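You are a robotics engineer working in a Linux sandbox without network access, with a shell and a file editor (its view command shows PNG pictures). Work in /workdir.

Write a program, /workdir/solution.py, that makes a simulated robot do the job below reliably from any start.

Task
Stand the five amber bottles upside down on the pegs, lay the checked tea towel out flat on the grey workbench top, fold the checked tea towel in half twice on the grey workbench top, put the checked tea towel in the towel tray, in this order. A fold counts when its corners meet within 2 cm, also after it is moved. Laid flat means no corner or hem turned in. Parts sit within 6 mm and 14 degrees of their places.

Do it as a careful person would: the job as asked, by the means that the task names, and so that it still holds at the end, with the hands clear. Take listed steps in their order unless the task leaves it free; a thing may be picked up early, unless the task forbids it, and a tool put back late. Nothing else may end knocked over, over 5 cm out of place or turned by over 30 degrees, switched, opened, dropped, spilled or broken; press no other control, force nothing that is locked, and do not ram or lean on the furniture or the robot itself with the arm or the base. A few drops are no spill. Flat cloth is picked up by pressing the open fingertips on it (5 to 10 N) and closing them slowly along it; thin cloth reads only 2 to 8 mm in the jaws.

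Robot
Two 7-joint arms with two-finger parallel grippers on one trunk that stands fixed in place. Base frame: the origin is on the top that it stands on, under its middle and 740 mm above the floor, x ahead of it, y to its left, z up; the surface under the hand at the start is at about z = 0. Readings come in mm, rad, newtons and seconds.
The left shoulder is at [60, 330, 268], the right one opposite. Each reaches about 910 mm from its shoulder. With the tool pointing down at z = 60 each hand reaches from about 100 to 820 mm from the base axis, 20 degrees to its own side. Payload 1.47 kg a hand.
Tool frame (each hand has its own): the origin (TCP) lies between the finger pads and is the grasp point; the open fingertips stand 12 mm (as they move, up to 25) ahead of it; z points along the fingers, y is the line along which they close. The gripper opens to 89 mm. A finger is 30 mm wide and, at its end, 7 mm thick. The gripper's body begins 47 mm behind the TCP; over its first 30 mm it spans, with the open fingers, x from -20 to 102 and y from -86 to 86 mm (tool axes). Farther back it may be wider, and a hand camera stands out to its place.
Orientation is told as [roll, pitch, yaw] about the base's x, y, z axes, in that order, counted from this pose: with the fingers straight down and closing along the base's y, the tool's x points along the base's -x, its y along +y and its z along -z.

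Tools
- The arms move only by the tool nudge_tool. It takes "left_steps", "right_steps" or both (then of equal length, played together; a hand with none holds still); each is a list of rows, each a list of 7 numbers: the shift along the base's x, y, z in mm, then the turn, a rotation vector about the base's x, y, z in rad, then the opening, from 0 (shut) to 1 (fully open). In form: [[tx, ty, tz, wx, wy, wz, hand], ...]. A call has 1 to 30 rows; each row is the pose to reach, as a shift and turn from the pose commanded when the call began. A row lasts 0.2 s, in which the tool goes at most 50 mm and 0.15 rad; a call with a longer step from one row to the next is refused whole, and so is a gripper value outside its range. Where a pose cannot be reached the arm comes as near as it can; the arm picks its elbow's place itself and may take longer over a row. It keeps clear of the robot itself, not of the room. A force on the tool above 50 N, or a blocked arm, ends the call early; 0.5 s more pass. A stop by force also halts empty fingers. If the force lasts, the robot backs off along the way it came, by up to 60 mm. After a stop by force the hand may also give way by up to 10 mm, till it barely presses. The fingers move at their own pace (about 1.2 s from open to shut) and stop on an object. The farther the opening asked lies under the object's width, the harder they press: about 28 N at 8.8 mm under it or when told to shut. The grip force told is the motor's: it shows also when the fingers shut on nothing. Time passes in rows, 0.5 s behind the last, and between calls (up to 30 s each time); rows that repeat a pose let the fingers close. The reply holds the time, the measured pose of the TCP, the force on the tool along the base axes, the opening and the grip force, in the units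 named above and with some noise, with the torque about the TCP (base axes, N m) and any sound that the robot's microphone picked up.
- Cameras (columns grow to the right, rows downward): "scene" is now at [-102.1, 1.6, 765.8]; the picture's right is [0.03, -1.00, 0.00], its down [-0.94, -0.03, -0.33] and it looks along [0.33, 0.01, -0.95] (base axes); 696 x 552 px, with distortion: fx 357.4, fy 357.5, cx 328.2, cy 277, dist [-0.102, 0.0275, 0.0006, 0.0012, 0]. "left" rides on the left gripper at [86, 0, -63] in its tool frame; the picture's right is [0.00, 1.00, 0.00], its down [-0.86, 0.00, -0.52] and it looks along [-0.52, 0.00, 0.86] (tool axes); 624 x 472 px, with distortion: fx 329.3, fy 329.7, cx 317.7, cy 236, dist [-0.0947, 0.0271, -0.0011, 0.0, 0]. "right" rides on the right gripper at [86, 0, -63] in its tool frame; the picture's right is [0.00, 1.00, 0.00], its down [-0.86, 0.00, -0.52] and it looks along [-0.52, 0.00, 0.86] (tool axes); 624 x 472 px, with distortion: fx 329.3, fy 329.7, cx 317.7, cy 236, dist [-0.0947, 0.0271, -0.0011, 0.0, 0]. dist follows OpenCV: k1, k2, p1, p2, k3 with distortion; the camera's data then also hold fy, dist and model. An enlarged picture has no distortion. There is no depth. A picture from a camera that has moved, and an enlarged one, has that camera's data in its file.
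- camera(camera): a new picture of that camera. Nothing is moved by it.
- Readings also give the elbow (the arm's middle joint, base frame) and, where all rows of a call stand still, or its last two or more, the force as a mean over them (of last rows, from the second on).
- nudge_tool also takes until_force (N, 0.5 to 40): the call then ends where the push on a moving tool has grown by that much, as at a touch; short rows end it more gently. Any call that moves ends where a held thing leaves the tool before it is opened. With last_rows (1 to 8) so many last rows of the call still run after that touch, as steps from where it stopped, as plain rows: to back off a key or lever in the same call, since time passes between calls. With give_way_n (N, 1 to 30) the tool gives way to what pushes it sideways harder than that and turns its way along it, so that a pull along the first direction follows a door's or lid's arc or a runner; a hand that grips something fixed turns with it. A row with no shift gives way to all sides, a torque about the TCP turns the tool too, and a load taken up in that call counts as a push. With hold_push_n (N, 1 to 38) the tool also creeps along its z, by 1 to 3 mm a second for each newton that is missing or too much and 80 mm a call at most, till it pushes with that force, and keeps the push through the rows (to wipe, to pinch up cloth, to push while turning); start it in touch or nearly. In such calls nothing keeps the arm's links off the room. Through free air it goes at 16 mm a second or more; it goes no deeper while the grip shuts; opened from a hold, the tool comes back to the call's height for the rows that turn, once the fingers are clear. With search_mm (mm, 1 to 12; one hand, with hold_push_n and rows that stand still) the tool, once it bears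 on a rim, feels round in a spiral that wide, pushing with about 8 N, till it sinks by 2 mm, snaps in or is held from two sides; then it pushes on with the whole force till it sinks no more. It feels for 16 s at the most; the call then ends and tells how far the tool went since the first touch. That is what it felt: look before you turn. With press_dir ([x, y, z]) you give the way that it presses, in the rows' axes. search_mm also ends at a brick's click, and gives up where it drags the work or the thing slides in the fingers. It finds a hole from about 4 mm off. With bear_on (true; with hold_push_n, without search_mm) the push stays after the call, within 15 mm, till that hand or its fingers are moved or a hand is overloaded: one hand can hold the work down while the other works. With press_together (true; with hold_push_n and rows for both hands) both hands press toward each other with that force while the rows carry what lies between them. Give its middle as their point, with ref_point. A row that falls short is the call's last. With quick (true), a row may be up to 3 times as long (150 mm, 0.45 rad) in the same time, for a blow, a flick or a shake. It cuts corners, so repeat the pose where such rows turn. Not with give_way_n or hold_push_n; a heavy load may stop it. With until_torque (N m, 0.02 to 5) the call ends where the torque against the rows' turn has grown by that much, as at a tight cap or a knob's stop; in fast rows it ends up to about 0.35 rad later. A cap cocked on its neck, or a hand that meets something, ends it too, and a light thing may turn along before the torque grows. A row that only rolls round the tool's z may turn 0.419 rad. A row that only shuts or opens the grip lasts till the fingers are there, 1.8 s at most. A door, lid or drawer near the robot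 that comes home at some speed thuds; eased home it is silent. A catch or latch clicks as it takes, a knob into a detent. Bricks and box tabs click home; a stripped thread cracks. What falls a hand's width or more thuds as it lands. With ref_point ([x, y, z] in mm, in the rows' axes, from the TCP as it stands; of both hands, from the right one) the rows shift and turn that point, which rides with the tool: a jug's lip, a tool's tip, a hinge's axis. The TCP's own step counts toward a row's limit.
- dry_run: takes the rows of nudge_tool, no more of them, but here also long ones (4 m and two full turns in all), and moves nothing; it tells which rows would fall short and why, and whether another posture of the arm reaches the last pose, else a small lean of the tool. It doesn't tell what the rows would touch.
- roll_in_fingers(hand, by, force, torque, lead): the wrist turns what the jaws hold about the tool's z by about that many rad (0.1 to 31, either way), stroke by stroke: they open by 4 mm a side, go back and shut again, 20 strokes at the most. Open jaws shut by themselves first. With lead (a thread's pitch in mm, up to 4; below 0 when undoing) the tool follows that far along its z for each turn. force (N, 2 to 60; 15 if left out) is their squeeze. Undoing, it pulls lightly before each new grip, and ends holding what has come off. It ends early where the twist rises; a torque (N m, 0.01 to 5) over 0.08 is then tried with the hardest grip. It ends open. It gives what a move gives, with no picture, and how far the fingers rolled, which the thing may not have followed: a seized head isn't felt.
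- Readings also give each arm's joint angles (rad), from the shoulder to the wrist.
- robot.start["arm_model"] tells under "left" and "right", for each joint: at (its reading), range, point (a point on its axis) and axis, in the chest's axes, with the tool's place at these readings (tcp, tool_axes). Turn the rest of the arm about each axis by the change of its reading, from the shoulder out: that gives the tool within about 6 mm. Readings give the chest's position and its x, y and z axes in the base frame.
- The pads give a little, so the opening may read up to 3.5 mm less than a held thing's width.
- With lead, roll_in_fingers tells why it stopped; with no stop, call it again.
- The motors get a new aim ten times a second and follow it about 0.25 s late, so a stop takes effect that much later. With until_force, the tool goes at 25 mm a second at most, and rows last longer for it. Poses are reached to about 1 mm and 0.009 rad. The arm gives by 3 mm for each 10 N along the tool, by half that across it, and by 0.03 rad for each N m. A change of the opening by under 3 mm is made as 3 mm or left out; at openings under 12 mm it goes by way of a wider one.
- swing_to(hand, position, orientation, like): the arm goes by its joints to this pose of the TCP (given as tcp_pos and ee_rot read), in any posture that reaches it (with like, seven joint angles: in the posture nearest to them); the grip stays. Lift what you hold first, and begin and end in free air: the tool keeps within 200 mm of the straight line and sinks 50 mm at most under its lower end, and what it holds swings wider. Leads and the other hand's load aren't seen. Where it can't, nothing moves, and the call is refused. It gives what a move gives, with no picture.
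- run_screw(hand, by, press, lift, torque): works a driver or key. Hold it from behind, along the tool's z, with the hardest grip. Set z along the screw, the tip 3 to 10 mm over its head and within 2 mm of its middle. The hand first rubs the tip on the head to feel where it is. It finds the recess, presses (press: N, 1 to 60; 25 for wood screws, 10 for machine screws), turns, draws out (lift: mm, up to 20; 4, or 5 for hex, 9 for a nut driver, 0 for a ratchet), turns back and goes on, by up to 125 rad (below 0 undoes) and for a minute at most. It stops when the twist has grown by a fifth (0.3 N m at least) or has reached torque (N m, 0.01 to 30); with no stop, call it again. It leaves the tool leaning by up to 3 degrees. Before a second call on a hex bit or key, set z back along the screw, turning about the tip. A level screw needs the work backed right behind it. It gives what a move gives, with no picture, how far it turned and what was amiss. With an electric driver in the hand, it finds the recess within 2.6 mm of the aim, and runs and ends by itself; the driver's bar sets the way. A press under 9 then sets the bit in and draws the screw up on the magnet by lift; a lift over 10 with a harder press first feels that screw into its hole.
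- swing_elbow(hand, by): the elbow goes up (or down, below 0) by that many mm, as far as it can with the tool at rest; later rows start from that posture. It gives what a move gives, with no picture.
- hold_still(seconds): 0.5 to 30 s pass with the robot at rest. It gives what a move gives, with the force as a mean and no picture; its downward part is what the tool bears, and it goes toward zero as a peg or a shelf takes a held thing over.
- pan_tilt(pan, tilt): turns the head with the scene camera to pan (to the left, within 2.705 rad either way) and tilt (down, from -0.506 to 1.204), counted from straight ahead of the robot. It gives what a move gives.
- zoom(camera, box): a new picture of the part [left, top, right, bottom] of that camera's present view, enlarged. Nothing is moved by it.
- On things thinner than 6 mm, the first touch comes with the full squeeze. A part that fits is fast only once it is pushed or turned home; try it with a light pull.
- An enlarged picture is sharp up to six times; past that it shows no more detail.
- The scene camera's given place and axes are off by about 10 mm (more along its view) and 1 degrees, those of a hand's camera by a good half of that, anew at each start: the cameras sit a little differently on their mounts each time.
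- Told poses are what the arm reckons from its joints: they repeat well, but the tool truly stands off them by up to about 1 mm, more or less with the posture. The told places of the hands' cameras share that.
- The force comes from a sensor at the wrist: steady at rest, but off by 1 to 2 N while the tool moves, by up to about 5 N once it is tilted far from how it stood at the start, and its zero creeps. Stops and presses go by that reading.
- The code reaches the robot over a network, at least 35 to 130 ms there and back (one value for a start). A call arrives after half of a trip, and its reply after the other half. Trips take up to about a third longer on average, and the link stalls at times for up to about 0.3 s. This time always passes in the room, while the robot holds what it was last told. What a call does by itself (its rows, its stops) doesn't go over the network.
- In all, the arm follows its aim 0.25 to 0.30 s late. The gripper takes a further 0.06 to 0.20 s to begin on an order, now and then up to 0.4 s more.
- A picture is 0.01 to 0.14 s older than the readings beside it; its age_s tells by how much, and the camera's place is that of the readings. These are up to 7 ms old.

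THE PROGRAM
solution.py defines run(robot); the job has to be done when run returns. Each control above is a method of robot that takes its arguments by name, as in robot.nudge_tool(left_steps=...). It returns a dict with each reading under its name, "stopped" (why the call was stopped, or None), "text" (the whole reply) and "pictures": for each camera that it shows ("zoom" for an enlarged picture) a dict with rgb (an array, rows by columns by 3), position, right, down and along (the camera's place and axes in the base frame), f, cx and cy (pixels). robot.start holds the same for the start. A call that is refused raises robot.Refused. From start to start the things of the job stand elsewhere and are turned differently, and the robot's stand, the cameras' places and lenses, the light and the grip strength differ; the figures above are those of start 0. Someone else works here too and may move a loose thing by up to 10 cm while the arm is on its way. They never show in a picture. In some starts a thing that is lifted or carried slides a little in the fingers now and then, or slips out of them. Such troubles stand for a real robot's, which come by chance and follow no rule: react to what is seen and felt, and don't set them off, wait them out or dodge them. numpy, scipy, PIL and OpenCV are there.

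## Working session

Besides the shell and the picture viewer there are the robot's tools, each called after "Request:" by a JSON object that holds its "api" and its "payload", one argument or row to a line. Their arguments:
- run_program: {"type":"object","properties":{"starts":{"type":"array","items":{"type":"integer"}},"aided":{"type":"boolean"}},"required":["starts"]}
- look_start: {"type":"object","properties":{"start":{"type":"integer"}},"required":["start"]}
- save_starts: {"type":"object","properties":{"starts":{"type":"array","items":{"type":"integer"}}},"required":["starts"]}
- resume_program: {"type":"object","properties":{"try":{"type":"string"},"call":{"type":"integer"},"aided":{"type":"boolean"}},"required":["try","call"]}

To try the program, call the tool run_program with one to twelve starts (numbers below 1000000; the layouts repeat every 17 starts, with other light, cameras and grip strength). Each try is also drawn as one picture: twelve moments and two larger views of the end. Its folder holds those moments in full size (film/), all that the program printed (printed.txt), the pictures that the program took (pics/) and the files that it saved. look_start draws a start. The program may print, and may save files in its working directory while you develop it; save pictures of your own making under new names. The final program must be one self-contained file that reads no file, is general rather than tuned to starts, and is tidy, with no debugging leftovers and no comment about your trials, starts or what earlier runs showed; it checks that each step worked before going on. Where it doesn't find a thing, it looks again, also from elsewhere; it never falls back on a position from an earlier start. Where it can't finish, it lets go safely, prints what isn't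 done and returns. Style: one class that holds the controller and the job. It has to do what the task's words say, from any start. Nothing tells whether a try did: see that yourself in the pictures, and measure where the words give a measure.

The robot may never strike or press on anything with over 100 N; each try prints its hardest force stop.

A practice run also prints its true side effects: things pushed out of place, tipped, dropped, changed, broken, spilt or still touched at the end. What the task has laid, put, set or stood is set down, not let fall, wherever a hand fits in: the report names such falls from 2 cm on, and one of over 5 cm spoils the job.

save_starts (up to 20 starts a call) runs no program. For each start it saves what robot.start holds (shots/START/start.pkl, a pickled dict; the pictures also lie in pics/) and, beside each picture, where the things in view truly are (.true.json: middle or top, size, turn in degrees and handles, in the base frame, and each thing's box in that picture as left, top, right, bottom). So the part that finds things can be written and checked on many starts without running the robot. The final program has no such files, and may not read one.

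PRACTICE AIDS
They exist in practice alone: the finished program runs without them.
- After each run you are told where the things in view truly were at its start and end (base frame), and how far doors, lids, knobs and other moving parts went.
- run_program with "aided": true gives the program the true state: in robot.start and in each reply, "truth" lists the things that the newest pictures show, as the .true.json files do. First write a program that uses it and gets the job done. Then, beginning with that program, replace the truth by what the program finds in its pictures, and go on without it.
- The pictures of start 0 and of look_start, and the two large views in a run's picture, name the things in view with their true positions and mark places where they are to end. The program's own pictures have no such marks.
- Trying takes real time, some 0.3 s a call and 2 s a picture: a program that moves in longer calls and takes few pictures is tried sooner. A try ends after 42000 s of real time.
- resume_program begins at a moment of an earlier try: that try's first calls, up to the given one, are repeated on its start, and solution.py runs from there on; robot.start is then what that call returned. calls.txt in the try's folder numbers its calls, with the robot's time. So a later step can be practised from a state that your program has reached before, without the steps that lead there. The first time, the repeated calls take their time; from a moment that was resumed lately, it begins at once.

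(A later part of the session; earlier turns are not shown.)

```bash
cd /workdir; cat src/c_ctl.py src/e_bench.py
```

```text
class Job:
    """The controller and the job."""

    def __init__(self, robot):
        self.robot = robot
        self.troubles = (RuntimeError, ValueError, cv2.error, robot.Refused)
        self.now = robot.start
        self.width = {hand: min(OPEN, self.now[hand + "_gripper_width"]) for hand in HANDS}
        self.camera_error = {camera: np.zeros(6) for camera in (*HANDS, "scene")}
        chest = np.array(self.now["chest position"], float)
        self.arms = {hand: dict(at=np.array(m["at"]), range=np.array(m["range"]), point=m["point"] + chest,
                                axis=unit(m["axis"]), tcp=m["tcp"] + chest,
                                tool_axes=Rotation.from_matrix(np.array(m["tool_axes"]).T).as_matrix())
                     for hand, m in ((hand, robot.start["arm_model"][hand]) for hand in HANDS)}
        self.head = self.grey = self.edge = None
        self.rack, self.filled = None, []
        self.bottles, self.spots, self.grasp = [], [], None
        self.tray, self.tray_shift = None, np.zeros(3)
        self.lane, self.right_bound = 0.0, None
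        self.stance, self.sides, self.hems_out = WIDE, None, False

    # ------------------------------------------------------------ controller

    def call(self, name, **arguments):
        reply = getattr(self.robot, name)(**arguments)
        if "left_tcp_pos" in reply:
            self.now = reply
        return reply

    def pose(self, hand):
        return (np.array(self.now[hand + "_tcp_pos"], float),
                Rotation.from_euler("xyz", self.now[hand + "_ee_rot"]).as_matrix() @ DOWN)

    def place(self, hand):
        return self.pose(hand)[0]

    def fingertips(self, hand):
        place, axes = self.pose(hand)
        return place + finger_lead(self.gap(hand)) * axes[:, 2]

    def joints(self, hand):
        return np.array(self.now[hand + "_joint angles"], float)

    def gap(self, hand):
        return self.now[hand + "_gripper_width"]

    def rows(self, options=None, **rows):
        """Plays rows of (shift, turn, opening in mm); tells whether they ran to their end."""
        steps = {hand + "_steps": [[*map(float, row[:6]), float(np.clip(row[6] / OPEN, 0, 1))] for row in table]
                 for hand, table in rows.items()}
        stopped = self.call("nudge_tool", **steps, **(options or {}))["stopped"]
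        for hand, table in rows.items():
            self.width[hand] = table[-1][6]
        return not stopped

    def trace(self, step, ways):
        """Cuts ways of (place, axes, opening) into rows; None keeps a value. The wrist never turns through its stop."""
        last, traced = {}, {hand: [] for hand in ways}
        for hand in ways:
            place, axes = self.pose(hand)
            yaw, lean = yaw_and_lean(axes)
            joints = self.joints(hand)
            near = heading(place[:2] - BASE[hand]) + PI + SIDE[hand] * (joints[6] + joints[4] * np.cos(joints[5]))
            last[hand] = np.r_[place, lean, near + wrap(yaw - near), self.width[hand]]
        for poses in zip(*ways.values()):
            goal = {hand: last[hand].copy() for hand in ways}
            for target, (hand, (place, axes, width)) in zip(goal.values(), zip(ways, poses)):
                if place is not None:
                    target[:3] = place
                if axes is not None:
                    yaw, target[3:5] = yaw_and_lean(axes)
                    near = heading(target[:2] - BASE[hand]) + PI
                    target[5] = near + wrap(yaw - near)
                if width is not None:
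                    target[6] = last[hand][6] = width
            change = [goal[hand] - last[hand] for hand in ways]
            count = int(max(max(norm(c[:3]) / step, (norm(c[3:5]) + abs(c[5]) * min(1, norm(c[3:5]))) / 0.14,
                                norm(c[3:6]) / 0.135) for c in change)) + 1
            for hand in ways:
                traced[hand] += [(s[:3], tool_axes(s[5], s[3:5]), s[6]) for s in np.linspace(last[hand], goal[hand], count + 1)[1:]]
            last = goal
        return traced

    def free_rows(self, hand, poses):
        """How many of these poses the arm can follow before its elbow drifts too far back."""
        joints = self.joints(hand)
        for count, (place, axes, _) in enumerate(poses):
            joints = arm_follow(self.arms[hand], joints, place, axes)[0]
            if elbow_room(self.arms[hand], joints) < 0:
                return count
        return len(poses)

    def keeps_apart(self, ways):
        """Whether the arms stay clear of each other along these poses."""
        joints, widths = {hand: self.joints(hand) for hand in HANDS}, {hand: self.gap(hand) for hand in HANDS}
        least = min(0.0, arms_gap(self.arms, joints, widths)) - 3
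        for poses in zip(*ways.values()):
            for hand, (place, axes, width) in zip(ways, poses):
                joints[hand], widths[hand] = arm_follow(self.arms[hand], joints[hand], place, axes)[0], width
            if arms_gap(self.arms, joints, widths) < least:
                self.log("too close")  # DEV
                return False
        return True

    def attempt(self, step=45, rest=0, options=None, **ways):
        """Moves the hands along their ways together; tells whether they got there."""
        left = {hand: poses + poses[-1:] * rest for hand, poses in self.trace(step, ways).items()}
        origin = {hand: self.pose(hand) for hand in ways}
        while any(left.values()):
            for hand in ways:
                if self.free_rows(hand, left[hand][:4]) < len(left[hand][:4]):
                    self.swing(hand, origin[hand])
            count = min(self.free_rows(hand, left[hand][:30]) for hand in ways)
            if count == 0 or not self.keeps_apart({hand: poses[:count] for hand, poses in left.items()}):
                return False
            rows = {hand: [[*(place - origin[hand][0]), *turn_vector(axes @ origin[hand][1].T), width]
                           for place, axes, width in poses[:count]] for hand, poses in left.items()}
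            origin = {hand: poses[count - 1][:2] for hand, poses in left.items()}
            left = {hand: poses[count:] for hand, poses in left.items()}
            if not self.rows(options, **rows) or any(norm(self.place(hand) - origin[hand][0]) > 15 for hand in ways):
                return False
        return True

    def go(self, step=45, rest=0, **ways):
        if not self.attempt(step, rest, **ways):
            raise RuntimeError(self.now["stopped"] or "a pose was out of reach")

    def raised(self, hand, by, width=None):
        return self.place(hand) + by * UP, None, width

    def grip(self, hand, width):
        self.rows(**{hand: [[0, 0, 0, 0, 0, 0, width]]})

    def over(self, hand, place, yaw, width=None, tuck=0.0):
        """A pose with the fingers as upright as the arm allows there."""
        place = np.array(place, float)
        out = place[:2] - BASE[hand]
        twist = np.clip((SIDE[hand] * (yaw - heading(out)) + 0.4) % (2 * PI) - 0.4, 0.55, 2 * PI - 0.55)
        near = np.interp(norm(out) + np.interp(place[2], [80, 180], [40, 0]), [110, 150, 200, 250, 300], [0.85, 0.72, 0.5, 0.25, 0])
        far = max(0.0, norm(out) - np.interp(place[2], [30, 200, 300, 400, 480, 560], [680, 650, 610, 530, 460, 350])) / 260
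        return place, tool_axes(heading(out) + SIDE[hand] * twist, far * unit(out) - [near + tuck, 0]), width

    def ascend(self, hands, height):
        """Lifts these hands straight to at least this height, leaning as the arms need it there."""
        ways = {}
        for hand in hands:
            place, axes = self.pose(hand)
            if place[2] < height - 10:
                ways[hand] = [self.raised(hand, min(40, height - place[2])), self.over(hand, [*place[:2], height], yaw_and_lean(axes)[0])]
        return not ways or self.attempt(40, **ways)

    def swing(self, hand, pose):
        """Goes to a pose by the joints, into the posture that the arm usually has there."""
        place, axes = pose[:2]
        like = self.posture(hand, place, axes)[0]
        goal = dict(hand=hand, position=place.tolist(), like=like.tolist(), orientation=Rotation.from_matrix(axes @ DOWN).as_euler("xyz").tolist())
        try:
            self.call("swing_to", **goal)
        except self.robot.Refused:
            if not self.contorted(hand):
                raise
            self.straighten(hand)
            self.call("swing_to", **goal)

    def attempt_swing(self, hand, pose):
        try:
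            self.swing(hand, pose)
        except self.robot.Refused:
            return False
        return True

    def contorted(self, hand):
        return abs(self.joints(hand)[4]) > 1.2 or self.joints(hand)[5] < 0.2

    def straighten(self, hand):
        """Holds the hand out high with its wrist straight, from where the wrist can bend either way."""
        self.log("straighten")  # DEV
        out = self.over(hand, [*(BASE[hand] + [470, 0]), 330], PI)
        self.attempt(**{hand: [self.raised(hand, max(0, 300 - self.place(hand)[2])), out]})
        self.raise_elbow(hand)
        self.attempt(**{hand: [(out[0] + [90, 0, 0], tool_axes(PI, np.array([1.0, 0.0])), None)]})

    def raise_elbow(self, *hands):
        """Brings an elbow that has drifted aside back over the arm, with the tool at rest."""
        for hand in hands:
            if abs(self.joints(hand)[2]) > 0.45:
                self.call("swing_elbow", hand=hand, by=200)

    def posture(self, hand, place, axes):
        """The arm's usual joint angles at this pose, and how far they miss it."""
        return arm_follow(self.arms[hand], usual_posture(hand, place, axes), place, axes)

    def reach_margin(self, hand, place, axes):
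        """Roughly how many mm the arm has to spare at this pose, also toward the other arm."""
        joints, miss = self.posture(hand, place, axes)
        gap = arms_gap(self.arms, {hand: joints, OTHER[hand]: self.joints(OTHER[hand])}, {**self.width, hand: 60})
        return min(arm_margin(self.arms[hand], joints), gap - 20) - 10 * max(0.0, miss - 1)

    # ------------------------------------------------------------ cameras

    def view(self, camera, picture):
        tcp, mount = (np.zeros(3), np.eye(3)) if camera == "scene" else self.pose(camera)
        return corrected(dict(rgb=picture["rgb"], place=np.array(picture["position"], float), tcp=tcp, mount=mount,
                              axes=np.array([picture["right"], picture["down"], picture["along"]], float).T,
                              focus=np.array([picture["f"], picture.get("fy", picture["f"])], float),
                              centre=np.array([picture["cx"], picture["cy"]], float),
                              dist=np.array(picture.get("dist", [0] * 5), float)), self.camera_error[camera])

    def look(self, camera):
        return self.view(camera, self.call("camera", camera=camera)["pictures"][camera])

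    def zoom(self, points):
        """An enlarged view from the head that takes in these points."""
        pixels = project(self.head, points)
        box = [*np.maximum(pixels.min(0), 0), *np.minimum(pixels.max(0), np.array(self.head["rgb"].shape[1::-1]) - 1)]
        return self.view("scene", self.call("zoom", camera="scene", box=[int(value) for value in box])["pictures"]["zoom"])

    def look_from(self, hand, place, yaw):
        self.go(rest=1, **{hand: [self.over(hand, place, yaw)]})
        return self.look(hand)

    def finger_errors(self, views):
        """How far the open fingers' outline lies off in these views, as a function of the camera's error."""
        distance = signed_distance(dark_mask(np.maximum.reduce([view["rgb"] for view in views])))
        view = views[-1]
        points = view["tcp"] + finger_outline() @ view["mount"].T

        def errors(error):
            if error.ndim > 1:
                return sample(distance, project(view, points - error[:, None] @ view["mount"].T))
            return np.r_[sample(distance, project(corrected(view, error), points)), error[:3] / 8, error[3:] / 0.004]
        return errors

    def calibrate(self, hand, views):
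        """Finds where the hand's camera really sits from its own fingers; returns the views corrected."""
        errors = self.finger_errors(views)
        shifts = np.mgrid[(slice(-18, 19, 1.5),) * 3].reshape(3, -1).T
        shift = shifts[np.minimum(np.abs(errors(shifts)), 8).sum(1).argmin()]
        error = robust_fit(errors, np.r_[shift, 0, 0, 0], CAMERA_STEPS)
        self.camera_error[hand] += error
        return [corrected(view, error) for view in views]

    def calibrate_head(self):
        """Finds where the head's camera really sits from the fingertips, shown to it at several places."""
        for hand in HANDS:
            self.swing(hand, self.over(hand, [470, SIDE[hand] * 340, 300], PI))
        self.head = self.look("scene")
        sights = []
        for x, y, z, tuck in ((470, 340, 200, 0.5), (250, 135, 160, 0.5), (480, 135, 160, 0.55), (590, 135, 50, 0.2)):
            self.go(rest=2, **{hand: [self.over(hand, [x, SIDE[hand] * y, z], PI, OPEN, tuck)] for hand in HANDS})
            for hand in HANDS:
                place, axes = self.pose(hand)
                view = self.zoom(place + [[-60, -90, 0], [60, 90, 0], [-60, 90, 0], [60, -90, 0]])
                points = place + fingertip_outline((view["place"] - place) @ axes) @ axes.T
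                distance = signed_distance(dark_mask(view["rgb"])) * norm(place - view["place"]) / view["focus"][0]
                sights.append((view, points, distance))
        self.go(**{hand: [self.raised(hand, 170)] for hand in HANDS})

        def errors(x):
            return np.concatenate([sample(distance, project(corrected(view, x[:6]), points)) - x[6] for view, points, distance in sights]
                                  + [x / [15, 15, 15, 0.03, 0.03, 0.03, 0.3]])
        shifts = np.mgrid[-36:37:3.0, -36:37:3.0, -20:21:10.0].reshape(3, -1).T
        costs = sum(np.minimum(np.abs(sample(distance, project(view, points - shifts[:, None]))), 7).sum(1) for view, points, distance in sights)
        x = robust_fit(errors, np.r_[shifts[costs.argmin()], 0, 0, 0, 0], CAMERA_STEPS + [0.3], (4, 1.5, 0.6))
        self.log("head", x[:3], 1000 * x[3:6], x[6], np.percentile(np.abs(errors(x)), [50, 80]))  # DEV
        self.camera_error["scene"] += x[:6]
        self.head = corrected(self.head, x[:6])
        return np.median(np.abs(errors(x))) < 1.0

    # ------------------------------------------------------------ the bench and the tray

    def park(self, hands=HANDS):
        """Takes the hands out of the head's view of the lane, first the one whose place there is free."""
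        poses = {hand: self.over(hand, [470, self.lane + SIDE[hand] * 290, 320], PI - SIDE[hand] * 1.2) for hand in hands}
        for hand in sorted(hands, key=lambda hand: -norm(poses[hand][0] - self.place(OTHER[hand]))):
            self.ascend([hand], 205)
            if norm(self.place(hand) - poses[hand][0]) > 10 and not self.attempt_swing(hand, poses[hand]):
                self.go(**{hand: [poses[hand]]})

    def find_tray(self):
        """Updates the tray's place and angle; tells whether it was seen."""
        rough = fit_tray(self.look("scene"), self.grey) if self.tray is None else self.tray
        if rough is None:
            return False
        view = self.zoom([[*(rough[:2] + 260 * np.array([x, y])), 0] for x in (-1, 1) for y in (-1, 1)])
        tray = fit_tray(view, self.grey, rough)
        self.log("tray", None if tray is None else tray * [1, 1, 57.3])  # DEV
        if tray is not None:
            self.tray = tray
        return tray is not None

    def move_tray(self, goal):
        """Slides the tray by its far wall to this place and angle."""
        def at_wall(tray, z, width=None):
            return np.r_[tray[:2] + (TRAY_SIZE[0] / 2 - 2) * toward(tray[2]), z], tool_axes(tray[2] + SIDE[hand] * PI / 2), width

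        hand, before = "left", self.tray
        for _ in range(3):
            self.swing(hand, self.over(hand, at_wall(self.tray, 220)[0], SIDE[hand] * PI / 2))
            self.go(rest=1, **{hand: [at_wall(self.tray, 62, 32)]})
            if self.attempt(6, options=dict(until_force=6), **{hand: [at_wall(self.tray, 36)]}):
                self.grip(hand, 0)
                if self.holds(hand):
                    self.attempt(6, 1, dict(until_force=15), **{hand: [at_wall(goal, 36)]})
                self.grip(hand, 26)
            self.park()
            if self.find_tray() and norm((self.tray - goal) * [1, 1, 150]) < 12:
                break
        self.tray_shift += self.tray - before

    def widen_lane(self):
        """Slides the tray aside where the lane is too narrow to turn the towel in; tells whether it had to."""
        narrow = self.find_tray() and self.left_bound() < self.right_bound + LANE_WIDTH - 10
        if narrow:
            self.move_tray(np.array([self.tray[0], max(self.tray[1], self.right_bound + LANE_WIDTH + TRAY_SIZE[1] / 2), 0.0]))
        return narrow

    def return_tray(self, least):
        """Slides the tray back by as much as it was moved, but keeps its right wall beyond this y."""
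        if self.find_tray():
            goal = self.tray - self.tray_shift
            if tray_rim(goal)[0][:, 1].min() < least:
                goal[1:] = max(goal[1], least + TRAY_SIZE[1] / 2), 0.0
            if norm((self.tray - goal) * [1, 1, 90]) > 30:
                self.move_tray(goal)

    def left_bound(self):
        return tray_rim(self.tray)[0][:, 1].min()

    def survey_bench(self):
        """Finds the far edge, the tray and a free lane for the towel."""
        for shift in (0, 120, -240):
            self.lane += shift
            self.park()
            self.head = self.look("scene")
            self.grey = usual_grey(plan_view(self.head)[300:1100, 280:500])
            if self.find_tray():
                break
        else:
            raise RuntimeError("the tray was not found")
        view = self.zoom([[x, self.tray[1] + y, 0] for x in (60, 600) for y in (-650, -100)])
        self.edge = bench_edge(plan_view(view), self.grey)
        things = [pixels + PLAN_ORIGIN for pixels in blobs(morph(wood_mask(plan_view(view, BOARD_HEIGHT), self.grey), cv2.MORPH_OPEN, 2), 1500)]
        things = np.vstack(things + [rack_block(self.rack)[:, :2]])
        self.right_bound = things[(things[:, 0] < self.edge - 4) & (things[:, 1] < self.tray[1]), 1].max(initial=BASE["right"][1] + BASE_RADIUS)
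        least = self.right_bound + TOWEL_WIDTH / 2 + 25
        while clearance(np.array([335, least - 145, 25]), tool_axes(-PI / 2), 46, self.rack, self.standing(), False) < 6:
            least += 3
        self.lane = min(least, BASE["left"][1] - BASE_RADIUS - TOWEL_WIDTH / 2 + 3)
        self.log("bench", self.edge, self.right_bound, self.lane)  # DEV

    # ------------------------------------------------------------ finding the towel

    def look_alikes(self):
        """Points round each white or reddish thing that may border on the towel in the head's view."""
        ring = np.c_[toward(np.arange(0, 6.3, 0.3)).T, np.zeros(21)]
        ball = np.vstack([np.roll(ring, shift, 1) for shift in range(3)])
        things = [np.vstack([rack_block(self.rack)] + [foot + 20 * ring for foot, _ in self.standing()])]
        for hand in HANDS:
            places, ways = arm_pose(self.arms[hand], self.joints(hand))[2:]
            upper_arm = [places[1] + share * (places[2] - places[1]) - aside * ways[1] for share, aside in ((0, 62), (0.25, 50), (0.5, 0))]
            things += [np.vstack([np.r_[BASE[hand], z] + BASE_RADIUS * ring for z in (8, places[1, 2])]),
                       np.vstack([place + 66 * ball for place in upper_arm])]
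        return things

    def see_towel(self, middle=None, reach=235, z=1.0):
        """The towel as the head sees it round this y, by default in the lane; None where it isn't there."""
        middle = self.lane if middle is None else middle
        view = self.zoom([[x, middle + y, 0] for x in (40, 590) for y in (-reach, reach)])
        plan = plan_view(view, z)
        for points in self.look_alikes():
            shade = on_plane(view, project(view, points), z)[:, :2] - PLAN_ORIGIN
            cv2.fillConvexPoly(plan, cv2.convexHull(shade.astype(np.int32)), (0, 0, 0))
        towel = towel_view(plan, self.grey, self.edge)
        self.note(towel)  # DEV
        return towel

    def watch_towel(self, reach=235):
        towel = self.see_towel(reach=reach)
        if towel is None:
            raise RuntimeError("the towel is out of sight")
        return towel

    def find_towel(self, middle=None, z=1.0):
        """Looks for the towel with the hands out of the way: where it should be, then over the whole bench."""
        self.park()
        middle = self.lane if middle is None else middle
        towel = self.see_towel(middle, z=z)
        if towel and np.abs(towel["outline"][:, 1] - middle).max() < 228:
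            return towel
        for shift in (0, 250, -250):
            for hand in HANDS[:2 * bool(shift)]:
                self.swing(hand, self.over(hand, [430, SIDE[hand] * 330 + shift, 380], PI))
            towel = self.see_towel(50, 650, z)
            if towel:
                return self.see_towel(towel["outline"][:, 1].mean(), 300, z) or towel
        raise RuntimeError("the towel was not found")

    def outside_tray(self, points):
        """How far each point lies outside the tray."""
        return (np.abs((points - self.tray[:2]) @ np.c_[toward(self.tray[2]), toward(self.tray[2] + PI / 2)]) - TRAY_SIZE / 2).max(1)

    def room_to_pinch(self, place, yaw, width):
        """The least gap between a pinching hand and the rack, the bottles, the tray's walls and the bench's edge."""
        tips = place + np.array([side * (width / 2 + 4) * toward(yaw + PI / 2) + along * toward(yaw) for side in (1, -1) for along in (-12, 12)])
        outside = self.outside_tray(tips) + 2
        return min(clearance(np.r_[place, finger_lead(width)], tool_axes(yaw), width, self.rack, self.standing(), False),
                   max(outside.min(), -outside.max()) - 6, self.edge - place[0] - 10)

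    def pinch_choices(self, hand, tip, inward, depth, width, swivels, twist=1.1):
        """Ways (cost, place, yaw, opening) to pinch so deep inside a tip, closing along inward turned by a swivel."""
        place = tip + depth * toward(inward)
        choices = []
        for swivel in swivels:
            for yaw in (inward + swivel + PI / 2, inward + swivel - PI / 2):
                room = min(self.room_to_pinch(place, yaw, width), self.reach_margin(hand, np.r_[place, 25], tool_axes(yaw)) + 12,
                           self.reach_margin(hand, *self.over(hand, [*place, 160], yaw)[:2]) + 12)
                if room > 4:
                    choices.append((abs(swivel - swivels[0]) + 0.3 * abs(wrap(yaw - SIDE[hand] * twist)), place, yaw, width))
        return choices

    def loose_corner(self, hand, tried):
        """A pinch at the likeliest corner of the lying towel, else in its middle."""
        towel = self.find_towel()
        middle = np.array(np.unravel_index(towel["distance"].argmin(), towel["distance"].shape))[::-1] + PLAN_ORIGIN
        return [(doubt + cost + norm(tip - BASE[hand]) / 200, *grasp) for doubt, tip, inward in outline_corners(towel) + [(6, middle, 0.0)]
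                for cost, *grasp in self.pinch_choices(hand, tip, inward, 38, 70, (0, 0.5, -0.5, 0.9, -0.9))]

    def trailing_corner(self, hand, tried):
        """A pinch at the end of the towel that the other hand has dragged last."""
        towel, holder = self.see_towel(), self.place(OTHER[hand])[:2]
        lying = [point for point in towel["outline"] if point[0] < self.edge - 50 and point[1] > self.right_bound - 40] if towel else []
        if len(lying) < 30 or norm(lying - holder).max() < 185:
            return []
        tip = lying[norm(lying - holder).argmax()]
        inward = unit(towel["outline"][norm(towel["outline"] - tip) < 50].mean(0) - tip) + unit(holder - tip)
        return self.pinch_choices(hand, tip, heading(inward), *((38, 70) if tried else (26, 54)), (0, 0.4, -0.4), 3.9)

    def flap_corner(self, hand, tried):
        """A pinch at the corner that shares a short side with the one in the other hand."""
        towel = self.see_towel(reach=260)
        return [(doubt + cost, *grasp) for doubt, tip, inward in (flap_tips(towel, self.fingertips(OTHER[hand])[:2]) if towel else []) if doubt < 7.5
                for cost, *grasp in self.pinch_choices(hand, tip, inward, *((42, 54) if tried else (37, 46)), (PI / 2, PI / 4, 3 * PI / 4))]
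```

```bash
cd /workdir; cat src/a_geo.py src/b_arm.py src/b_cloth.py
```

```text
"""Stands five bottles on the pegs of a draining rack, then spreads, folds and stows a checked tea towel.

Lengths are in mm, angles in rad, and places in the robot's base frame.
"""
import cv2
import numpy as np
from scipy import ndimage
from scipy.optimize import least_squares
from scipy.spatial.transform import Rotation

PI = np.pi
UP = np.array([0.0, 0.0, 1.0])
HANDS = ("left", "right")
SIDE = {"left": 1, "right": -1}
OTHER = {"left": "right", "right": "left"}
BASE = {"left": np.array([60.0, 330.0]), "right": np.array([60.0, -330.0])}
DOWN = np.diag([-1.0, 1.0, -1.0])
OPEN, ASTRIDE = 88.8, 42.0
BASE_RADIUS = 65.0
WIDE = {"left": (PI / 2, 0.0, 0.0), "right": (-PI / 2, -0.14, 0.0)}
NARROW = {"left": (-PI / 2, 0.15, 0.15), "right": (-PI / 2, 0.38, 0.38)}
CRUMPLED, ROUGH, FLAT, HALVED, TURNED, QUARTERED, STOWED = range(7)

BOTTLE_LENGTH, BOTTLE_RADIUS, LIP_RADIUS, NECK_RADIUS = 92.0, 17.8, 10.2, 8.7
PEG_LENGTH, PEG_RADIUS, PEG_PITCH = 56.0, 3.5, 52.0
BOARD_HEIGHT = 8.7
TRAY_SIZE, TRAY_HEIGHT = np.array([310.0, 250.0]), 25.0
TOWEL_LENGTH, TOWEL_WIDTH = 455.0, 314.0
LANE_WIDTH = 412.0
TOWEL_STEPS = 20
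PLAN_ORIGIN, PLAN_SIZE = np.array([0.0, -600.0]), (660, 1300)
CAMERA_STEPS = [1, 1, 1, 0.004, 0.004, 0.004]
RACK_STEPS = [1, 1, 1, 0.01, 0.01, 0.01]


# ---------------------------------------------------------------- geometry

def unit(v):
    v = np.asarray(v, float)
    return v / np.maximum(np.linalg.norm(v, axis=-1, keepdims=True), 1e-9)


def norm(v):
    return np.linalg.norm(v, axis=-1)


def heading(v):
    return np.arctan2(v[1], v[0])


def toward(angle):
    return np.array([np.cos(angle), np.sin(angle)])


def wrap(angle):
    return (angle + PI) % (2 * PI) - PI


def turn(vector):
    return Rotation.from_rotvec(vector).as_matrix()


def turn_vector(matrix):
    return Rotation.from_matrix(matrix).as_rotvec()


def tool_axes(yaw, lean=(0.0, 0.0)):
    """Fingers down, turned by yaw, then leaning so that they point along lean by its length."""
    return turn([lean[1], -lean[0], 0.0]) @ turn(UP * yaw) @ DOWN


def yaw_and_lean(axes):
    lean = unit(axes[:2, 2]) * np.arccos(np.clip(-axes[2, 2], -1, 1))
    return heading(-(tool_axes(0.0, lean) @ DOWN).T @ axes[:, 0]), lean


def finger_lead(width):
    """How far the fingertips stand ahead of the tool's centre at this opening."""
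    return float(np.interp(width, [0, 40, 55, 70, 80, 89], [25, 24.5, 22.5, 19.3, 16, 12]))


def robust_fit(errors, guess, steps, widths=(3.0, 0.8)):
    """Least squares that gives less and less weight to outliers; steps are the unknowns' typical sizes."""
    guess, steps = np.asarray(guess, float), np.asarray(steps, float)
    x = np.full(len(guess), 100.0)
    for width in widths:
        x = least_squares(lambda x: errors(guess + (x - 100) * steps), x, loss="cauchy", f_scale=width,
                          diff_step=2e-3, max_nfev=30).x
    return guess + (x - 100) * steps


# ---------------------------------------------------------------- pictures

def corrected(view, error):
    """The view with its camera shifted and turned on its mount."""
    mount = view["mount"]
    return dict(view, place=view["place"] + mount @ error[:3], axes=turn(mount @ error[3:]) @ view["axes"])


def project(view, points):
    q = (np.asarray(points, float) - view["place"]) @ view["axes"]
    x, y = [np.clip(q[..., i] / np.maximum(q[..., 2], 1.0), -2, 2) for i in (0, 1)]
    k1, k2, p1, p2, k3 = view["dist"]
    r = x * x + y * y
    gain = 1 + r * (k1 + r * (k2 + r * k3))
    return np.stack([x * gain + 2 * p1 * x * y + p2 * (r + 2 * x * x),
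                     y * gain + 2 * p2 * x * y + p1 * (r + 2 * y * y)], -1) * view["focus"] + view["centre"]


def rays(view, pixels):
    flat = ((np.asarray(pixels, float) - view["centre"]) / view["focus"]).reshape(-1, 1, 2)
    xy = cv2.undistortPoints(flat, np.eye(3), view["dist"]).reshape(np.shape(pixels))
    return unit(np.concatenate([xy, np.ones_like(xy[..., :1])], -1) @ view["axes"].T)


def on_plane(view, pixels, z):
    ray = rays(view, pixels)
    return view["place"] + ray * (z - view["place"][2]) / np.minimum(ray[..., 2:], -0.02)


def in_picture(view, pixels, margin=0):
    return ((pixels >= margin) & (pixels <= np.array(view["rgb"].shape[1::-1]) - 1 - margin)).all(-1)


def sample(image, pixels):
    return ndimage.map_coordinates(image, [pixels[..., 1], pixels[..., 0]], order=1, mode="nearest")


def signed_distance(mask):
    """Pixels to the mask's outline, negative inside."""
    mask = mask.astype(np.uint8)
    inside, outside = [cv2.distanceTransform(m, cv2.DIST_L2, 0) for m in (mask, 1 - mask)]
    return np.clip(np.where(mask > 0, 0.5 - inside, outside - 0.5), -200, 200)


def disc(radius):
    return cv2.getStructuringElement(cv2.MORPH_ELLIPSE, (2 * int(radius) + 1,) * 2)


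def morph(mask, operation, radius):
    return cv2.morphologyEx(mask.astype(np.uint8), operation, disc(radius)) > 0


def blobs(mask, least):
    """The pixels (column, row) of each connected part with at least so many, the largest first."""
    count, labels, stats, _ = cv2.connectedComponentsWithStats(mask.astype(np.uint8))
    order = [i for i in 1 + np.argsort(-stats[1:count, 4]) if stats[i, 4] >= least]
    return [np.argwhere(labels == i)[:, ::-1].astype(float) for i in order]


def channels(rgb, blur=0.8):
    return cv2.split(cv2.GaussianBlur(rgb.astype(np.float32), (0, 0), blur) + 1.0)


def dark_mask(rgb):
    """Dark things, with their edges half way between them and what lies behind."""
    light = np.maximum.reduce(channels(rgb, 0.7))
    return light < np.clip((cv2.erode(light, disc(3)) + cv2.dilate(light, disc(3))) / 2, 62, 112)


def peg_mask(rgb):
    r, g, b = channels(rgb, 0.7)
    green = (g - np.maximum(r, b)) / g
    return green > np.maximum(0.45 * cv2.dilate(green, disc(3)), 0.14)


def bottle_mask(rgb):
    r, g, b = channels(rgb, 1.2)
    dark = dark_mask(rgb)
    amber = dark & (r > 1.18 * g) & (r > g + 7) & (r - g > 1.6 * (g - b))
    return ndimage.binary_fill_holes(dark & morph(amber, cv2.MORPH_DILATE, 4))


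def usual_grey(colours):
    """The middling colour of the bright, nearly grey ones among these."""
    colours = np.reshape(colours, (-1, 3)).astype(float)
    return np.median(colours[(np.ptp(colours, axis=1) < 0.3 * colours[:, 1]) & (colours[:, 1] > 60)], 0)


def tints(rgb, grey, blur=0.8):
    """How much redder than green, greener than blue and lighter each pixel is than the grey, as logarithms."""
    r, g, b = [np.log(channel / (level + 1)) for channel, level in zip(channels(rgb, blur), grey)]
    return r - g, g - b, g


def wood_mask(rgb, grey):
    red, yellow, light = tints(rgb, grey)
    return (red > 0.08) & (yellow > 0.17) & (yellow > 0.7 * red) & (light > -0.9)


def finger_outline():
    """Points on the edges of the open fingers that the hand camera sees against the room, in tool axes."""
    y = OPEN / 2
    edges = [((10.6, y, 12), (-10.6, y, 12), 8), ((-14.6, y, 8), (-14.6, y, -12), 8),
             ((14.7, y + 7.8, 10), (14.7, y + 7.8, 1), 5), ((14.7, y + 8.9, -7), (14.7, y + 8.9, -16), 5),
             ((14.7, y + 3, 12.1), (14.7, y + 6, 12.1), 4)]
    points = np.vstack([np.linspace(*edge) for edge in edges])
    return np.vstack([points, points * [1, -1, 1]])


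def fingertip_outline(eye):
    """Points on the outline of the open fingers' ends as seen from eye, all in tool axes."""
    points = []
    for side in (1, -1):
        corners = np.array([(way * x, side * (OPEN / 2 + y), z) for way in (1, -1) for y in (0, 7.25)
                            for x, z in ((11.9, 12), (14, 9.9), (14, -14))])
        across = np.linalg.svd([corners.mean(0) - eye])[2][1:]
        hull = corners[cv2.convexHull((1000 * unit(corners - eye) @ across.T).astype(np.float32), returnPoints=False).ravel()]
        points += [np.linspace(a, b, int(norm(a - b) / 3) + 2)[1:-1] for a, b in zip(hull, np.roll(hull, 1, 0)) if max(a[2], b[2]) > 0]
    points = np.vstack(points)
    return points[(np.abs(points[:, 1]) < OPEN / 2 + 1) | (points[:, 2] > 9)]


def lathe_outline(eye, foot, axis, sides, ends):
    """Outline of a turned shape seen from eye; sides and ends are pairs of (distance along the axis, radius)."""
    along, radius = np.array(list(sides) + list(ends), float).T[:, :, None]
    middle = foot + along * axis
    across = unit(np.cross(axis, middle - eye))
    points = [middle[:-2] + sign * radius[:-2] * across[:-2] for sign in (1, -1)]
    for i, way in ((-2, -1), (-1, 1)):
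        bulge = np.cross(axis, across[i]) * way * np.sign((middle[i] - eye) @ axis)
        points.append([middle[i] + radius[i] * (np.cos(a) * bulge + np.sin(a) * across[i]) for a in (-0.7, -0.35, 0, 0.35, 0.7)])
    return np.vstack(points)


def bottle_outline(eye, foot, axis, held=False):
    """A bottle's outline; of a held one only the part that stands clear of the fingers."""
    body = [(s, BOTTLE_RADIUS - 0.25) for s in np.linspace(36 if held else 5, 53, 6)]
    neck = [(77, NECK_RADIUS), (81, NECK_RADIUS), (87, LIP_RADIUS), (90, LIP_RADIUS)]
    points = lathe_outline(eye, foot, axis, body + neck, [(0.8, BOTTLE_RADIUS - 1), (BOTTLE_LENGTH - 0.4, LIP_RADIUS)])
    return np.delete(points, np.s_[-10:-5], 0) if held else points


def peg_outline(eye, tip, axis):
    sides = [(s - PEG_LENGTH, PEG_RADIUS) for s in (4, 13, 22, 31, 40, 48)]
    return lathe_outline(eye, tip, axis, sides, [(-PEG_LENGTH, PEG_RADIUS), (-0.5, 1.2)])


def rack_frame(rack):
    """The five peg tips and the rack's axes (x along the row, z along the pegs) for (middle tip, yaw, lean)."""
    axes = turn([rack[5], -rack[4], 0.0]) @ turn(UP * rack[3])
    return rack[:3] + np.arange(-2, 3)[:, None] * PEG_PITCH * axes[:, 0], axes


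def rack_block(rack):
    """The corners of the block that bears the pegs."""
    corners = [(x, y, z) for x in (-136, 136) for y in (-36, 36) for z in (-PEG_LENGTH - 30, -PEG_LENGTH)]
    return rack[:3] + corners @ rack_frame(rack)[1].T


def bottle_on_peg(rack, peg):
    """The foot and axis of a bottle that stands upside down on this peg."""
    tips, frame = rack_frame(rack)
    return tips[peg] + (BOTTLE_LENGTH - PEG_LENGTH) * frame[:, 2], -frame[:, 2]


# ---------------------------------------------------------------- the arm and the room that it needs

def arm_pose(arm, joints):
    """The tool's place and axes, and each joint's place and axis."""
    axes, shift, places, ways = np.eye(3), np.zeros(3), [], []
    for point, axis, step in zip(arm["point"], arm["axis"], turn(arm["axis"] * (joints - arm["at"])[:, None])):
        places.append(axes @ point + shift)
        ways.append(axes @ axis)
        shift, axes = shift + axes @ (point - step @ point), axes @ step
    return axes @ arm["tcp"] + shift, axes @ arm["tool_axes"], np.array(places), np.array(ways)


def arm_follow(arm, joints, place, axes):
    """The nearest joint angles for a tool pose, and how far they miss it."""
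    for _ in range(40):
        tcp, tool, places, ways = arm_pose(arm, joints)
        miss = np.r_[(place - tcp) / 300, turn_vector(axes @ tool.T)]
        if norm(miss) < 3e-3:
            break
        slope = np.vstack([np.cross(ways, tcp - places).T / 300, ways.T])
        step = slope.T @ np.linalg.solve(slope @ slope.T + 1e-3 * np.eye(6), miss)
        joints = joints + step * min(1.0, 0.2 / np.abs(step).max())
    return joints, 300 * norm(miss)


def elbow_room(arm, joints):
    """How many mm the upper arm keeps from the room behind the robot."""
    places, ways = arm_pose(arm, joints)[2:]
    return min(places[2, 0], places[3, 0] - 70 * abs(ways[3, 0])) + 157


def arm_margin(arm, joints):
    """Roughly how many mm a posture keeps from the joint limits, the arm's own column and the room behind it."""
    tcp, tool, places, _ = arm_pose(arm, joints)
    limits = 300 * np.minimum(joints - arm["range"][:, 0], arm["range"][:, 1] - joints).min() - 15
    hand = np.vstack([tcp - np.outer([0, 100, 180, 250], tool[:, 2]), places[5]])
    column = np.minimum(*[segment_distance(hand, places[1], end).min() for end in (places[1] * [1, 1, 0], places[2])])
    return min(limits, column - 135, elbow_room(arm, joints) - 20)


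def usual_posture(hand, place, axes):
    azimuth = heading(place[:2] - BASE[hand])
    twist = (yaw_and_lean(axes)[0] - azimuth) % (2 * PI) - PI
    return np.array([-SIDE[hand] * azimuth, -0.3, 0.0, 2.2, 0.0, 1.3, SIDE[hand] * twist])


def segment_distance(points, start, end):
    way = end - start
    share = np.clip((points - start) @ way / max(way @ way, 1e-9), 0, 1)
    return norm(points - start - share[..., None] * way)


def hand_balls(width):
    """Balls (x, y, z, radius) in tool axes that cover the hand; the first eighteen are the fingers."""
    y = width / 2
    fingers = [(x, side * (y + radius), z - back, radius) for x, z, radius in ((-11, 20, 4), (0, 9, 7), (11, 20, 4))
               for side in (1, -1) for back in (0, 18, 36)]
    pairs = [(0, max(y, 13) + 16, -38, 18), (0, max(y, 13) + 22, -62, 20), (0, 18, -62, 20), (0, 22, -105, 38), (0, 18, -140, 40),
             (82, 8, -66, 20), (94, 8, -78, 20)]
    single = [(-45, 0, -115, 20), (50, 0, -105, 25), (0, 0, -190, 50), (0, 0, -250, 55)]
    return np.array(fingers + [(x, side * y, z, r) for x, y, z, r in pairs for side in (1, -1)] + single, float)


def clearance(place, axes, width, rack, bottles, cluttered=True):
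    """The least gap between the hand and the rack, the bottles (foot, axis) and the top with what may lie on it."""
    balls = hand_balls(width)
    points = place + balls[:, :3] @ axes.T
    tips, frame = rack_frame(rack)
    block = np.abs((points - tips[2]) @ frame + [0, 0, PEG_LENGTH + 15]) - [135, 35, 15]
    gaps = [norm(np.maximum(block, 0))] + [segment_distance(points, t, t - PEG_LENGTH * frame[:, 2]) - PEG_RADIUS for t in tips]
    for foot, axis in bottles:
        gaps.append(segment_distance(points, foot + 8 * axis, foot + 52 * axis) - BOTTLE_RADIUS)
        gaps.append(segment_distance(points, foot + 60 * axis, foot + 88 * axis) - LIP_RADIUS)
    away = norm(points[:, None, :2] - np.array([*tips, *[foot for foot, _ in bottles]])[:, :2]).min(1)
    gaps = np.min(gaps, 0) - balls[:, 3]
    floor = points[:, 2] - balls[:, 3] - np.interp(away, [130, 190], [16, 70]) * cluttered
    return min(gaps[:18].min() + 7, gaps[18:].min(), floor[18:].min())


def grasp_pose(foot, axis, tilt):
    """The hand over a lying bottle's foot, its fingers tilted toward the neck and its camera on that side."""
    axes = tool_axes(heading(axis) + PI, tilt * axis[:2])
    corner = foot + axis * (6 + 10 * np.tan(tilt)) - 9 * UP
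    return corner - axes @ [-14.5, 0, 24.0], axes


def peg_pose(held, tip, along, approach):
    """The hand that stands a held bottle (foot and axis in tool axes) on a peg, pointing toward approach."""
    foot, axis = held
    ahead = np.r_[toward(approach), 0.0]
    across = unit(np.cross(along, ahead))
    closing = unit([0, 1, 0] - axis[1] * axis)
    axes = np.c_[-along, across, np.cross(-along, across)] @ np.c_[axis, closing, np.cross(axis, closing)].T
    return tip + along * (BOTTLE_LENGTH - PEG_LENGTH) - axes @ foot, axes


def arm_balls(arm, joints, width):
    """The places and radii of balls that cover the hand and the arm."""
    tcp, tool, places, _ = arm_pose(arm, joints)
    balls = hand_balls(width)
    links = [np.linspace(start, end, 6) for start, end in ((places[5], places[3]), (places[2], places[1]), (places[1], places[1] * [1, 1, 0]))]
    return np.vstack([tcp + balls[:, :3] @ tool.T, *links]), np.r_[balls[:, 3], np.full(6, 55), np.full(12, 65)]


def arms_gap(arms, joints, widths):
    (left, left_radii), (right, right_radii) = [arm_balls(arms[hand], joints[hand], widths[hand]) for hand in HANDS]
    return (norm(left[:, None] - right) - left_radii[:, None] - right_radii).min()


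# ---------------------------------------------------------------- the bench seen from above

def plan_view(view, z=0.0):
    """The picture laid on the level z, one pixel to the mm: columns along x and rows along y from PLAN_ORIGIN."""
    x, y = np.meshgrid(*[start + np.arange(size) for start, size in zip(PLAN_ORIGIN, PLAN_SIZE)])
    pixels = project(view, np.dstack([x, y, np.full(x.shape, z)]))
    return cv2.remap(view["rgb"], pixels.astype(np.float32), None, cv2.INTER_LINEAR)


def bench_edge(plan, grey):
    """The x at which the grey top ends and the warmer floor begins."""
    red, yellow, _ = tints(plan, grey, 1.5)
    warmth = np.clip(red + yellow, -0.1, 0.25)[plan[:, 400:570].min((1, 2)) > 20, 400:570]
    return 399.6 + np.median(ndimage.gaussian_filter(warmth, (6, 2), order=(0, 1)), 0).argmax()


def towel_view(plan, grey, edge):
    """The towel's outline, the distance to it and the redness of its pattern, or None where it isn't in view."""
    red, yellow, light = tints(plan, grey, 1.2)
    stripes = morph((red > 0.14) & (red - yellow > 0.15) & (light > -1.2) & ((red < 0.3) | (light > -0.75)), cv2.MORPH_OPEN, 1)
    groups = blobs(morph(stripes, cv2.MORPH_CLOSE, 8), 600)
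    if not groups:
        return None
    core = np.zeros(red.shape, bool)
    core[tuple(groups[0].astype(int).T[::-1])] = True
    away, on_top = signed_distance(core), np.arange(PLAN_SIZE[0]) < edge - 2
    bare = (away > 40) & (away < 150) & on_top & (np.abs(red) < 0.04) & (np.abs(light) < 0.5)
    if bare.sum() > 2000:
        red, yellow, light = tints(plan, plan[bare].mean(0), 1.5)
    cloth = (red > np.maximum(0.025, 0.45 * cv2.dilate(red, disc(3)))) & (yellow < 0.5 * red + np.where(on_top, 0.045, 0.008))
    cloth = morph(morph(cloth & (away < 46) & (light > -1.3), cv2.MORPH_OPEN, 1), cv2.MORPH_CLOSE, 4)
    cloth = morph(ndimage.binary_fill_holes(cloth), cv2.MORPH_OPEN, 3)
    cloth = ndimage.binary_propagation(core & cloth, mask=cloth)
    contours = cv2.findContours(cloth.astype(np.uint8), cv2.RETR_EXTERNAL, cv2.CHAIN_APPROX_NONE)[0]
    if not contours:
        return None
    outline = ndimage.gaussian_filter1d(max(contours, key=cv2.contourArea)[:, 0] + PLAN_ORIGIN, 1.0, axis=0, mode="wrap")
    run = np.cumsum(norm(outline - np.roll(outline, 1, 0)))
    outline = np.transpose([np.interp(np.arange(run[0], run[-1]), run, column) for column in outline.T])
    return dict(outline=outline, distance=signed_distance(cloth), red=red)


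def crossing(first, second):
    """Where two lines (point, direction) meet."""
    return first[0] + first[1] * np.linalg.lstsq(np.c_[first[1], -second[1]], second[0] - first[0], rcond=None)[0][0]


def fit_line(points):
    line = cv2.fitLine(points.astype(np.float32), cv2.DIST_WELSCH, 3.0, 0.01, 0.01).ravel().astype(float)
    return line[2:], line[:2] * np.sign(line[:2] @ (points[-1] - points[0]) + 1e-9)


def outline_corners(towel, size=18):
    """The outline's corners as (doubt, tip, inward direction); a true corner of the cloth has little doubt.

    It is square and sharp, the stripes run along its edges, and they don't cross at its very tip."""
    outline, red = towel["outline"], towel["red"]
    before, after = [unit(np.roll(outline, shift, 0) - outline) for shift in (size, -size)]
    sharp = np.sum(before * after, 1)
    slope = np.dot(np.dstack(np.gradient(np.clip(red, 0, 0.25))), [1j, 1]) * (towel["distance"] < -4)
    corners = []
    for i in np.flatnonzero((sharp == ndimage.maximum_filter1d(sharp, 31, mode="wrap")) & (sharp > -0.62)):
        arms = [fit_line(np.take(outline, i + way * np.arange(size // 2 - 5, size * 5 // 4), 0, mode="wrap")) for way in (1, -1)]
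        inward = unit(arms[0][1] + arms[1][1])
        if sample(towel["distance"], (outline[[i]] + 8 * inward - PLAN_ORIGIN))[0] > 0:
            continue
        blunt = min(norm(crossing(*arms) - outline[i]) * 18 / size, 9)
        tip = outline[i] - min(blunt, 3) * inward
        column, row = np.maximum(tip + 24 * inward - PLAN_ORIGIN - 24, 0).astype(int)
        patch = slope[row:row + 48, column:column + 48]
        askew = abs(wrap(np.angle(np.sum(np.abs(patch) ** 2 * np.exp(4j * np.angle(patch)))) - 4 * heading(inward) - PI)) / 4
        crossed = sample(red, tip + np.outer([5, 8, 11], inward) - PLAN_ORIGIN).max() > 0.4
        corners.append((abs(arms[0][1] @ arms[1][1]) / 0.35 + max(0, blunt - 2.5) / 2 + askew / 0.25 + 2 * crossed, tip, heading(inward)))
    return sorted(corners, key=lambda corner: corner[0])


def flap_tips(towel, holder):
    """The corners (doubt, tip, inward direction), also curled ones, that lie free at the end of a short side from a held one."""
    tips = []
    for doubt, tip, inward in outline_corners(towel) + [(doubt + 0.9, *corner) for doubt, *corner in outline_corners(towel, 50)]:
        bearing, length = wrap(heading(holder - tip) - inward), norm(holder - tip)
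        beside = tip + np.outer(np.arange(25, 80, 5), toward(inward - np.sign(bearing) * (PI / 4 + 0.25)))
        crowded = np.mean(sample(towel["distance"], beside - PLAN_ORIGIN) < 0)
        if tip[0] < holder[0] - 70 and 160 < length < 275:
            tips.append((doubt + 3 * crowded + max(0, 225 - length) / 30 + max(0, abs(abs(bearing) - PI / 4) - 0.25) / 0.15, tip, inward))
    return tips


def fit_sheet(towel):
    """The corners (near right, far right, far left, near left) where the straight sides of a spread or folded towel
    meet, and how far each lies outside the cloth."""
    outline = towel["outline"]
    angle = wrap(4 * np.radians(cv2.minAreaRect(outline.astype(np.float32))[2])) / 4
    tips = np.array([outline[(outline @ toward(angle + (2 * i - 3) * PI / 4)).argmax()] for i in range(4)])
    hull = cv2.convexHull(outline.astype(np.float32))
    outline = outline[[cv2.pointPolygonTest(hull, tuple(point), True) < 6 for point in outline.tolist()]]
    sides = []
    for start, end in zip(tips, np.roll(tips, -1, 0)):
        along = (outline - start) @ unit(end - start)
        near = (segment_distance(outline, start, end) < 30) & (along > 12) & (along < norm(end - start) - 12)
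        sides.append(fit_line(outline[near]) if near.sum() > 10 else (start, unit(end - start)))
    corners = np.array([crossing(sides[i - 1], sides[i]) for i in range(4)])
    return corners, sample(towel["distance"], corners - PLAN_ORIGIN)


def side_lengths(corners):
    """Of the right, far, left and near side."""
    return norm(np.roll(corners, -1, 0) - corners)


def rim(towel, y, way):
    """The x of the towel's far (way 1) or near (way -1) edge at about this y."""
    outline = towel["outline"]
    rows = [outline[np.abs(outline[:, 1] - row) < 2, 0] for row in y + np.arange(-12, 13, 4)]
    ends = [way * (way * row).max() for row in rows if len(row)]
    return np.median(ends) if ends else way * (way * outline[:, 0]).max()


def tray_rim(tray):
    """Points round the tray (x, y, angle of its long side), and the outward direction at each."""
    axes = np.array([toward(tray[2]), toward(tray[2] + PI / 2)])
    outward = np.repeat([[1, 0], [0, 1], [-1, 0], [0, -1]], 12, 0)
    points = (outward + outward[:, ::-1] * np.tile(np.linspace(-0.88, 0.88, 12), 4)[:, None]) * TRAY_SIZE / 2
    return tray[:2] + points @ axes, outward @ axes


def fit_tray(view, grey, start=None):
    """The place and angle of the blue-green tray, or None."""
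    red, yellow, light = tints(view["rgb"], grey)
    teal = (red < np.minimum(-0.15, 0.5 * cv2.erode(red, disc(2)))) & (yellow > -0.25) & (yellow < 0.2) & (light > -1.6)
    spots = blobs(morph(teal, cv2.MORPH_OPEN, 2), 1500)
    if not spots:
        return None
    distance = signed_distance(morph(teal, cv2.MORPH_CLOSE, 2))

    def errors(tray):
        points, outward = tray_rim(tray)
        facing = np.sum(outward * (view["place"][:2] - points), 1) > 0
        points = np.c_[points, np.where(facing, 2, TRAY_HEIGHT - 1)]
        return sample(distance, project(view, points)) * ((points - view["place"]) @ view["axes"][:, 2]) / view["focus"][0]
    middle = on_plane(view, spots[0], 10)[:, :2].mean(0) if start is None else start[:2]
    guesses = [np.r_[middle + (x, y), angle] for x in range(-96, 97, 12) for y in range(-96, 97, 12) for angle in np.arange(-0.7, 0.71, 0.1)]
    tray = robust_fit(errors, min(guesses, key=lambda guess: np.minimum(np.abs(errors(guess)), 12).sum()), [1, 1, 0.01], (4, 1.5))
    found = (np.abs(errors(tray)) < 3).reshape(4, 12).sum(1)
    return tray if min(found[::2].max(), found[1::2].max()) >= 5 and found.sum() >= 17 else None
```

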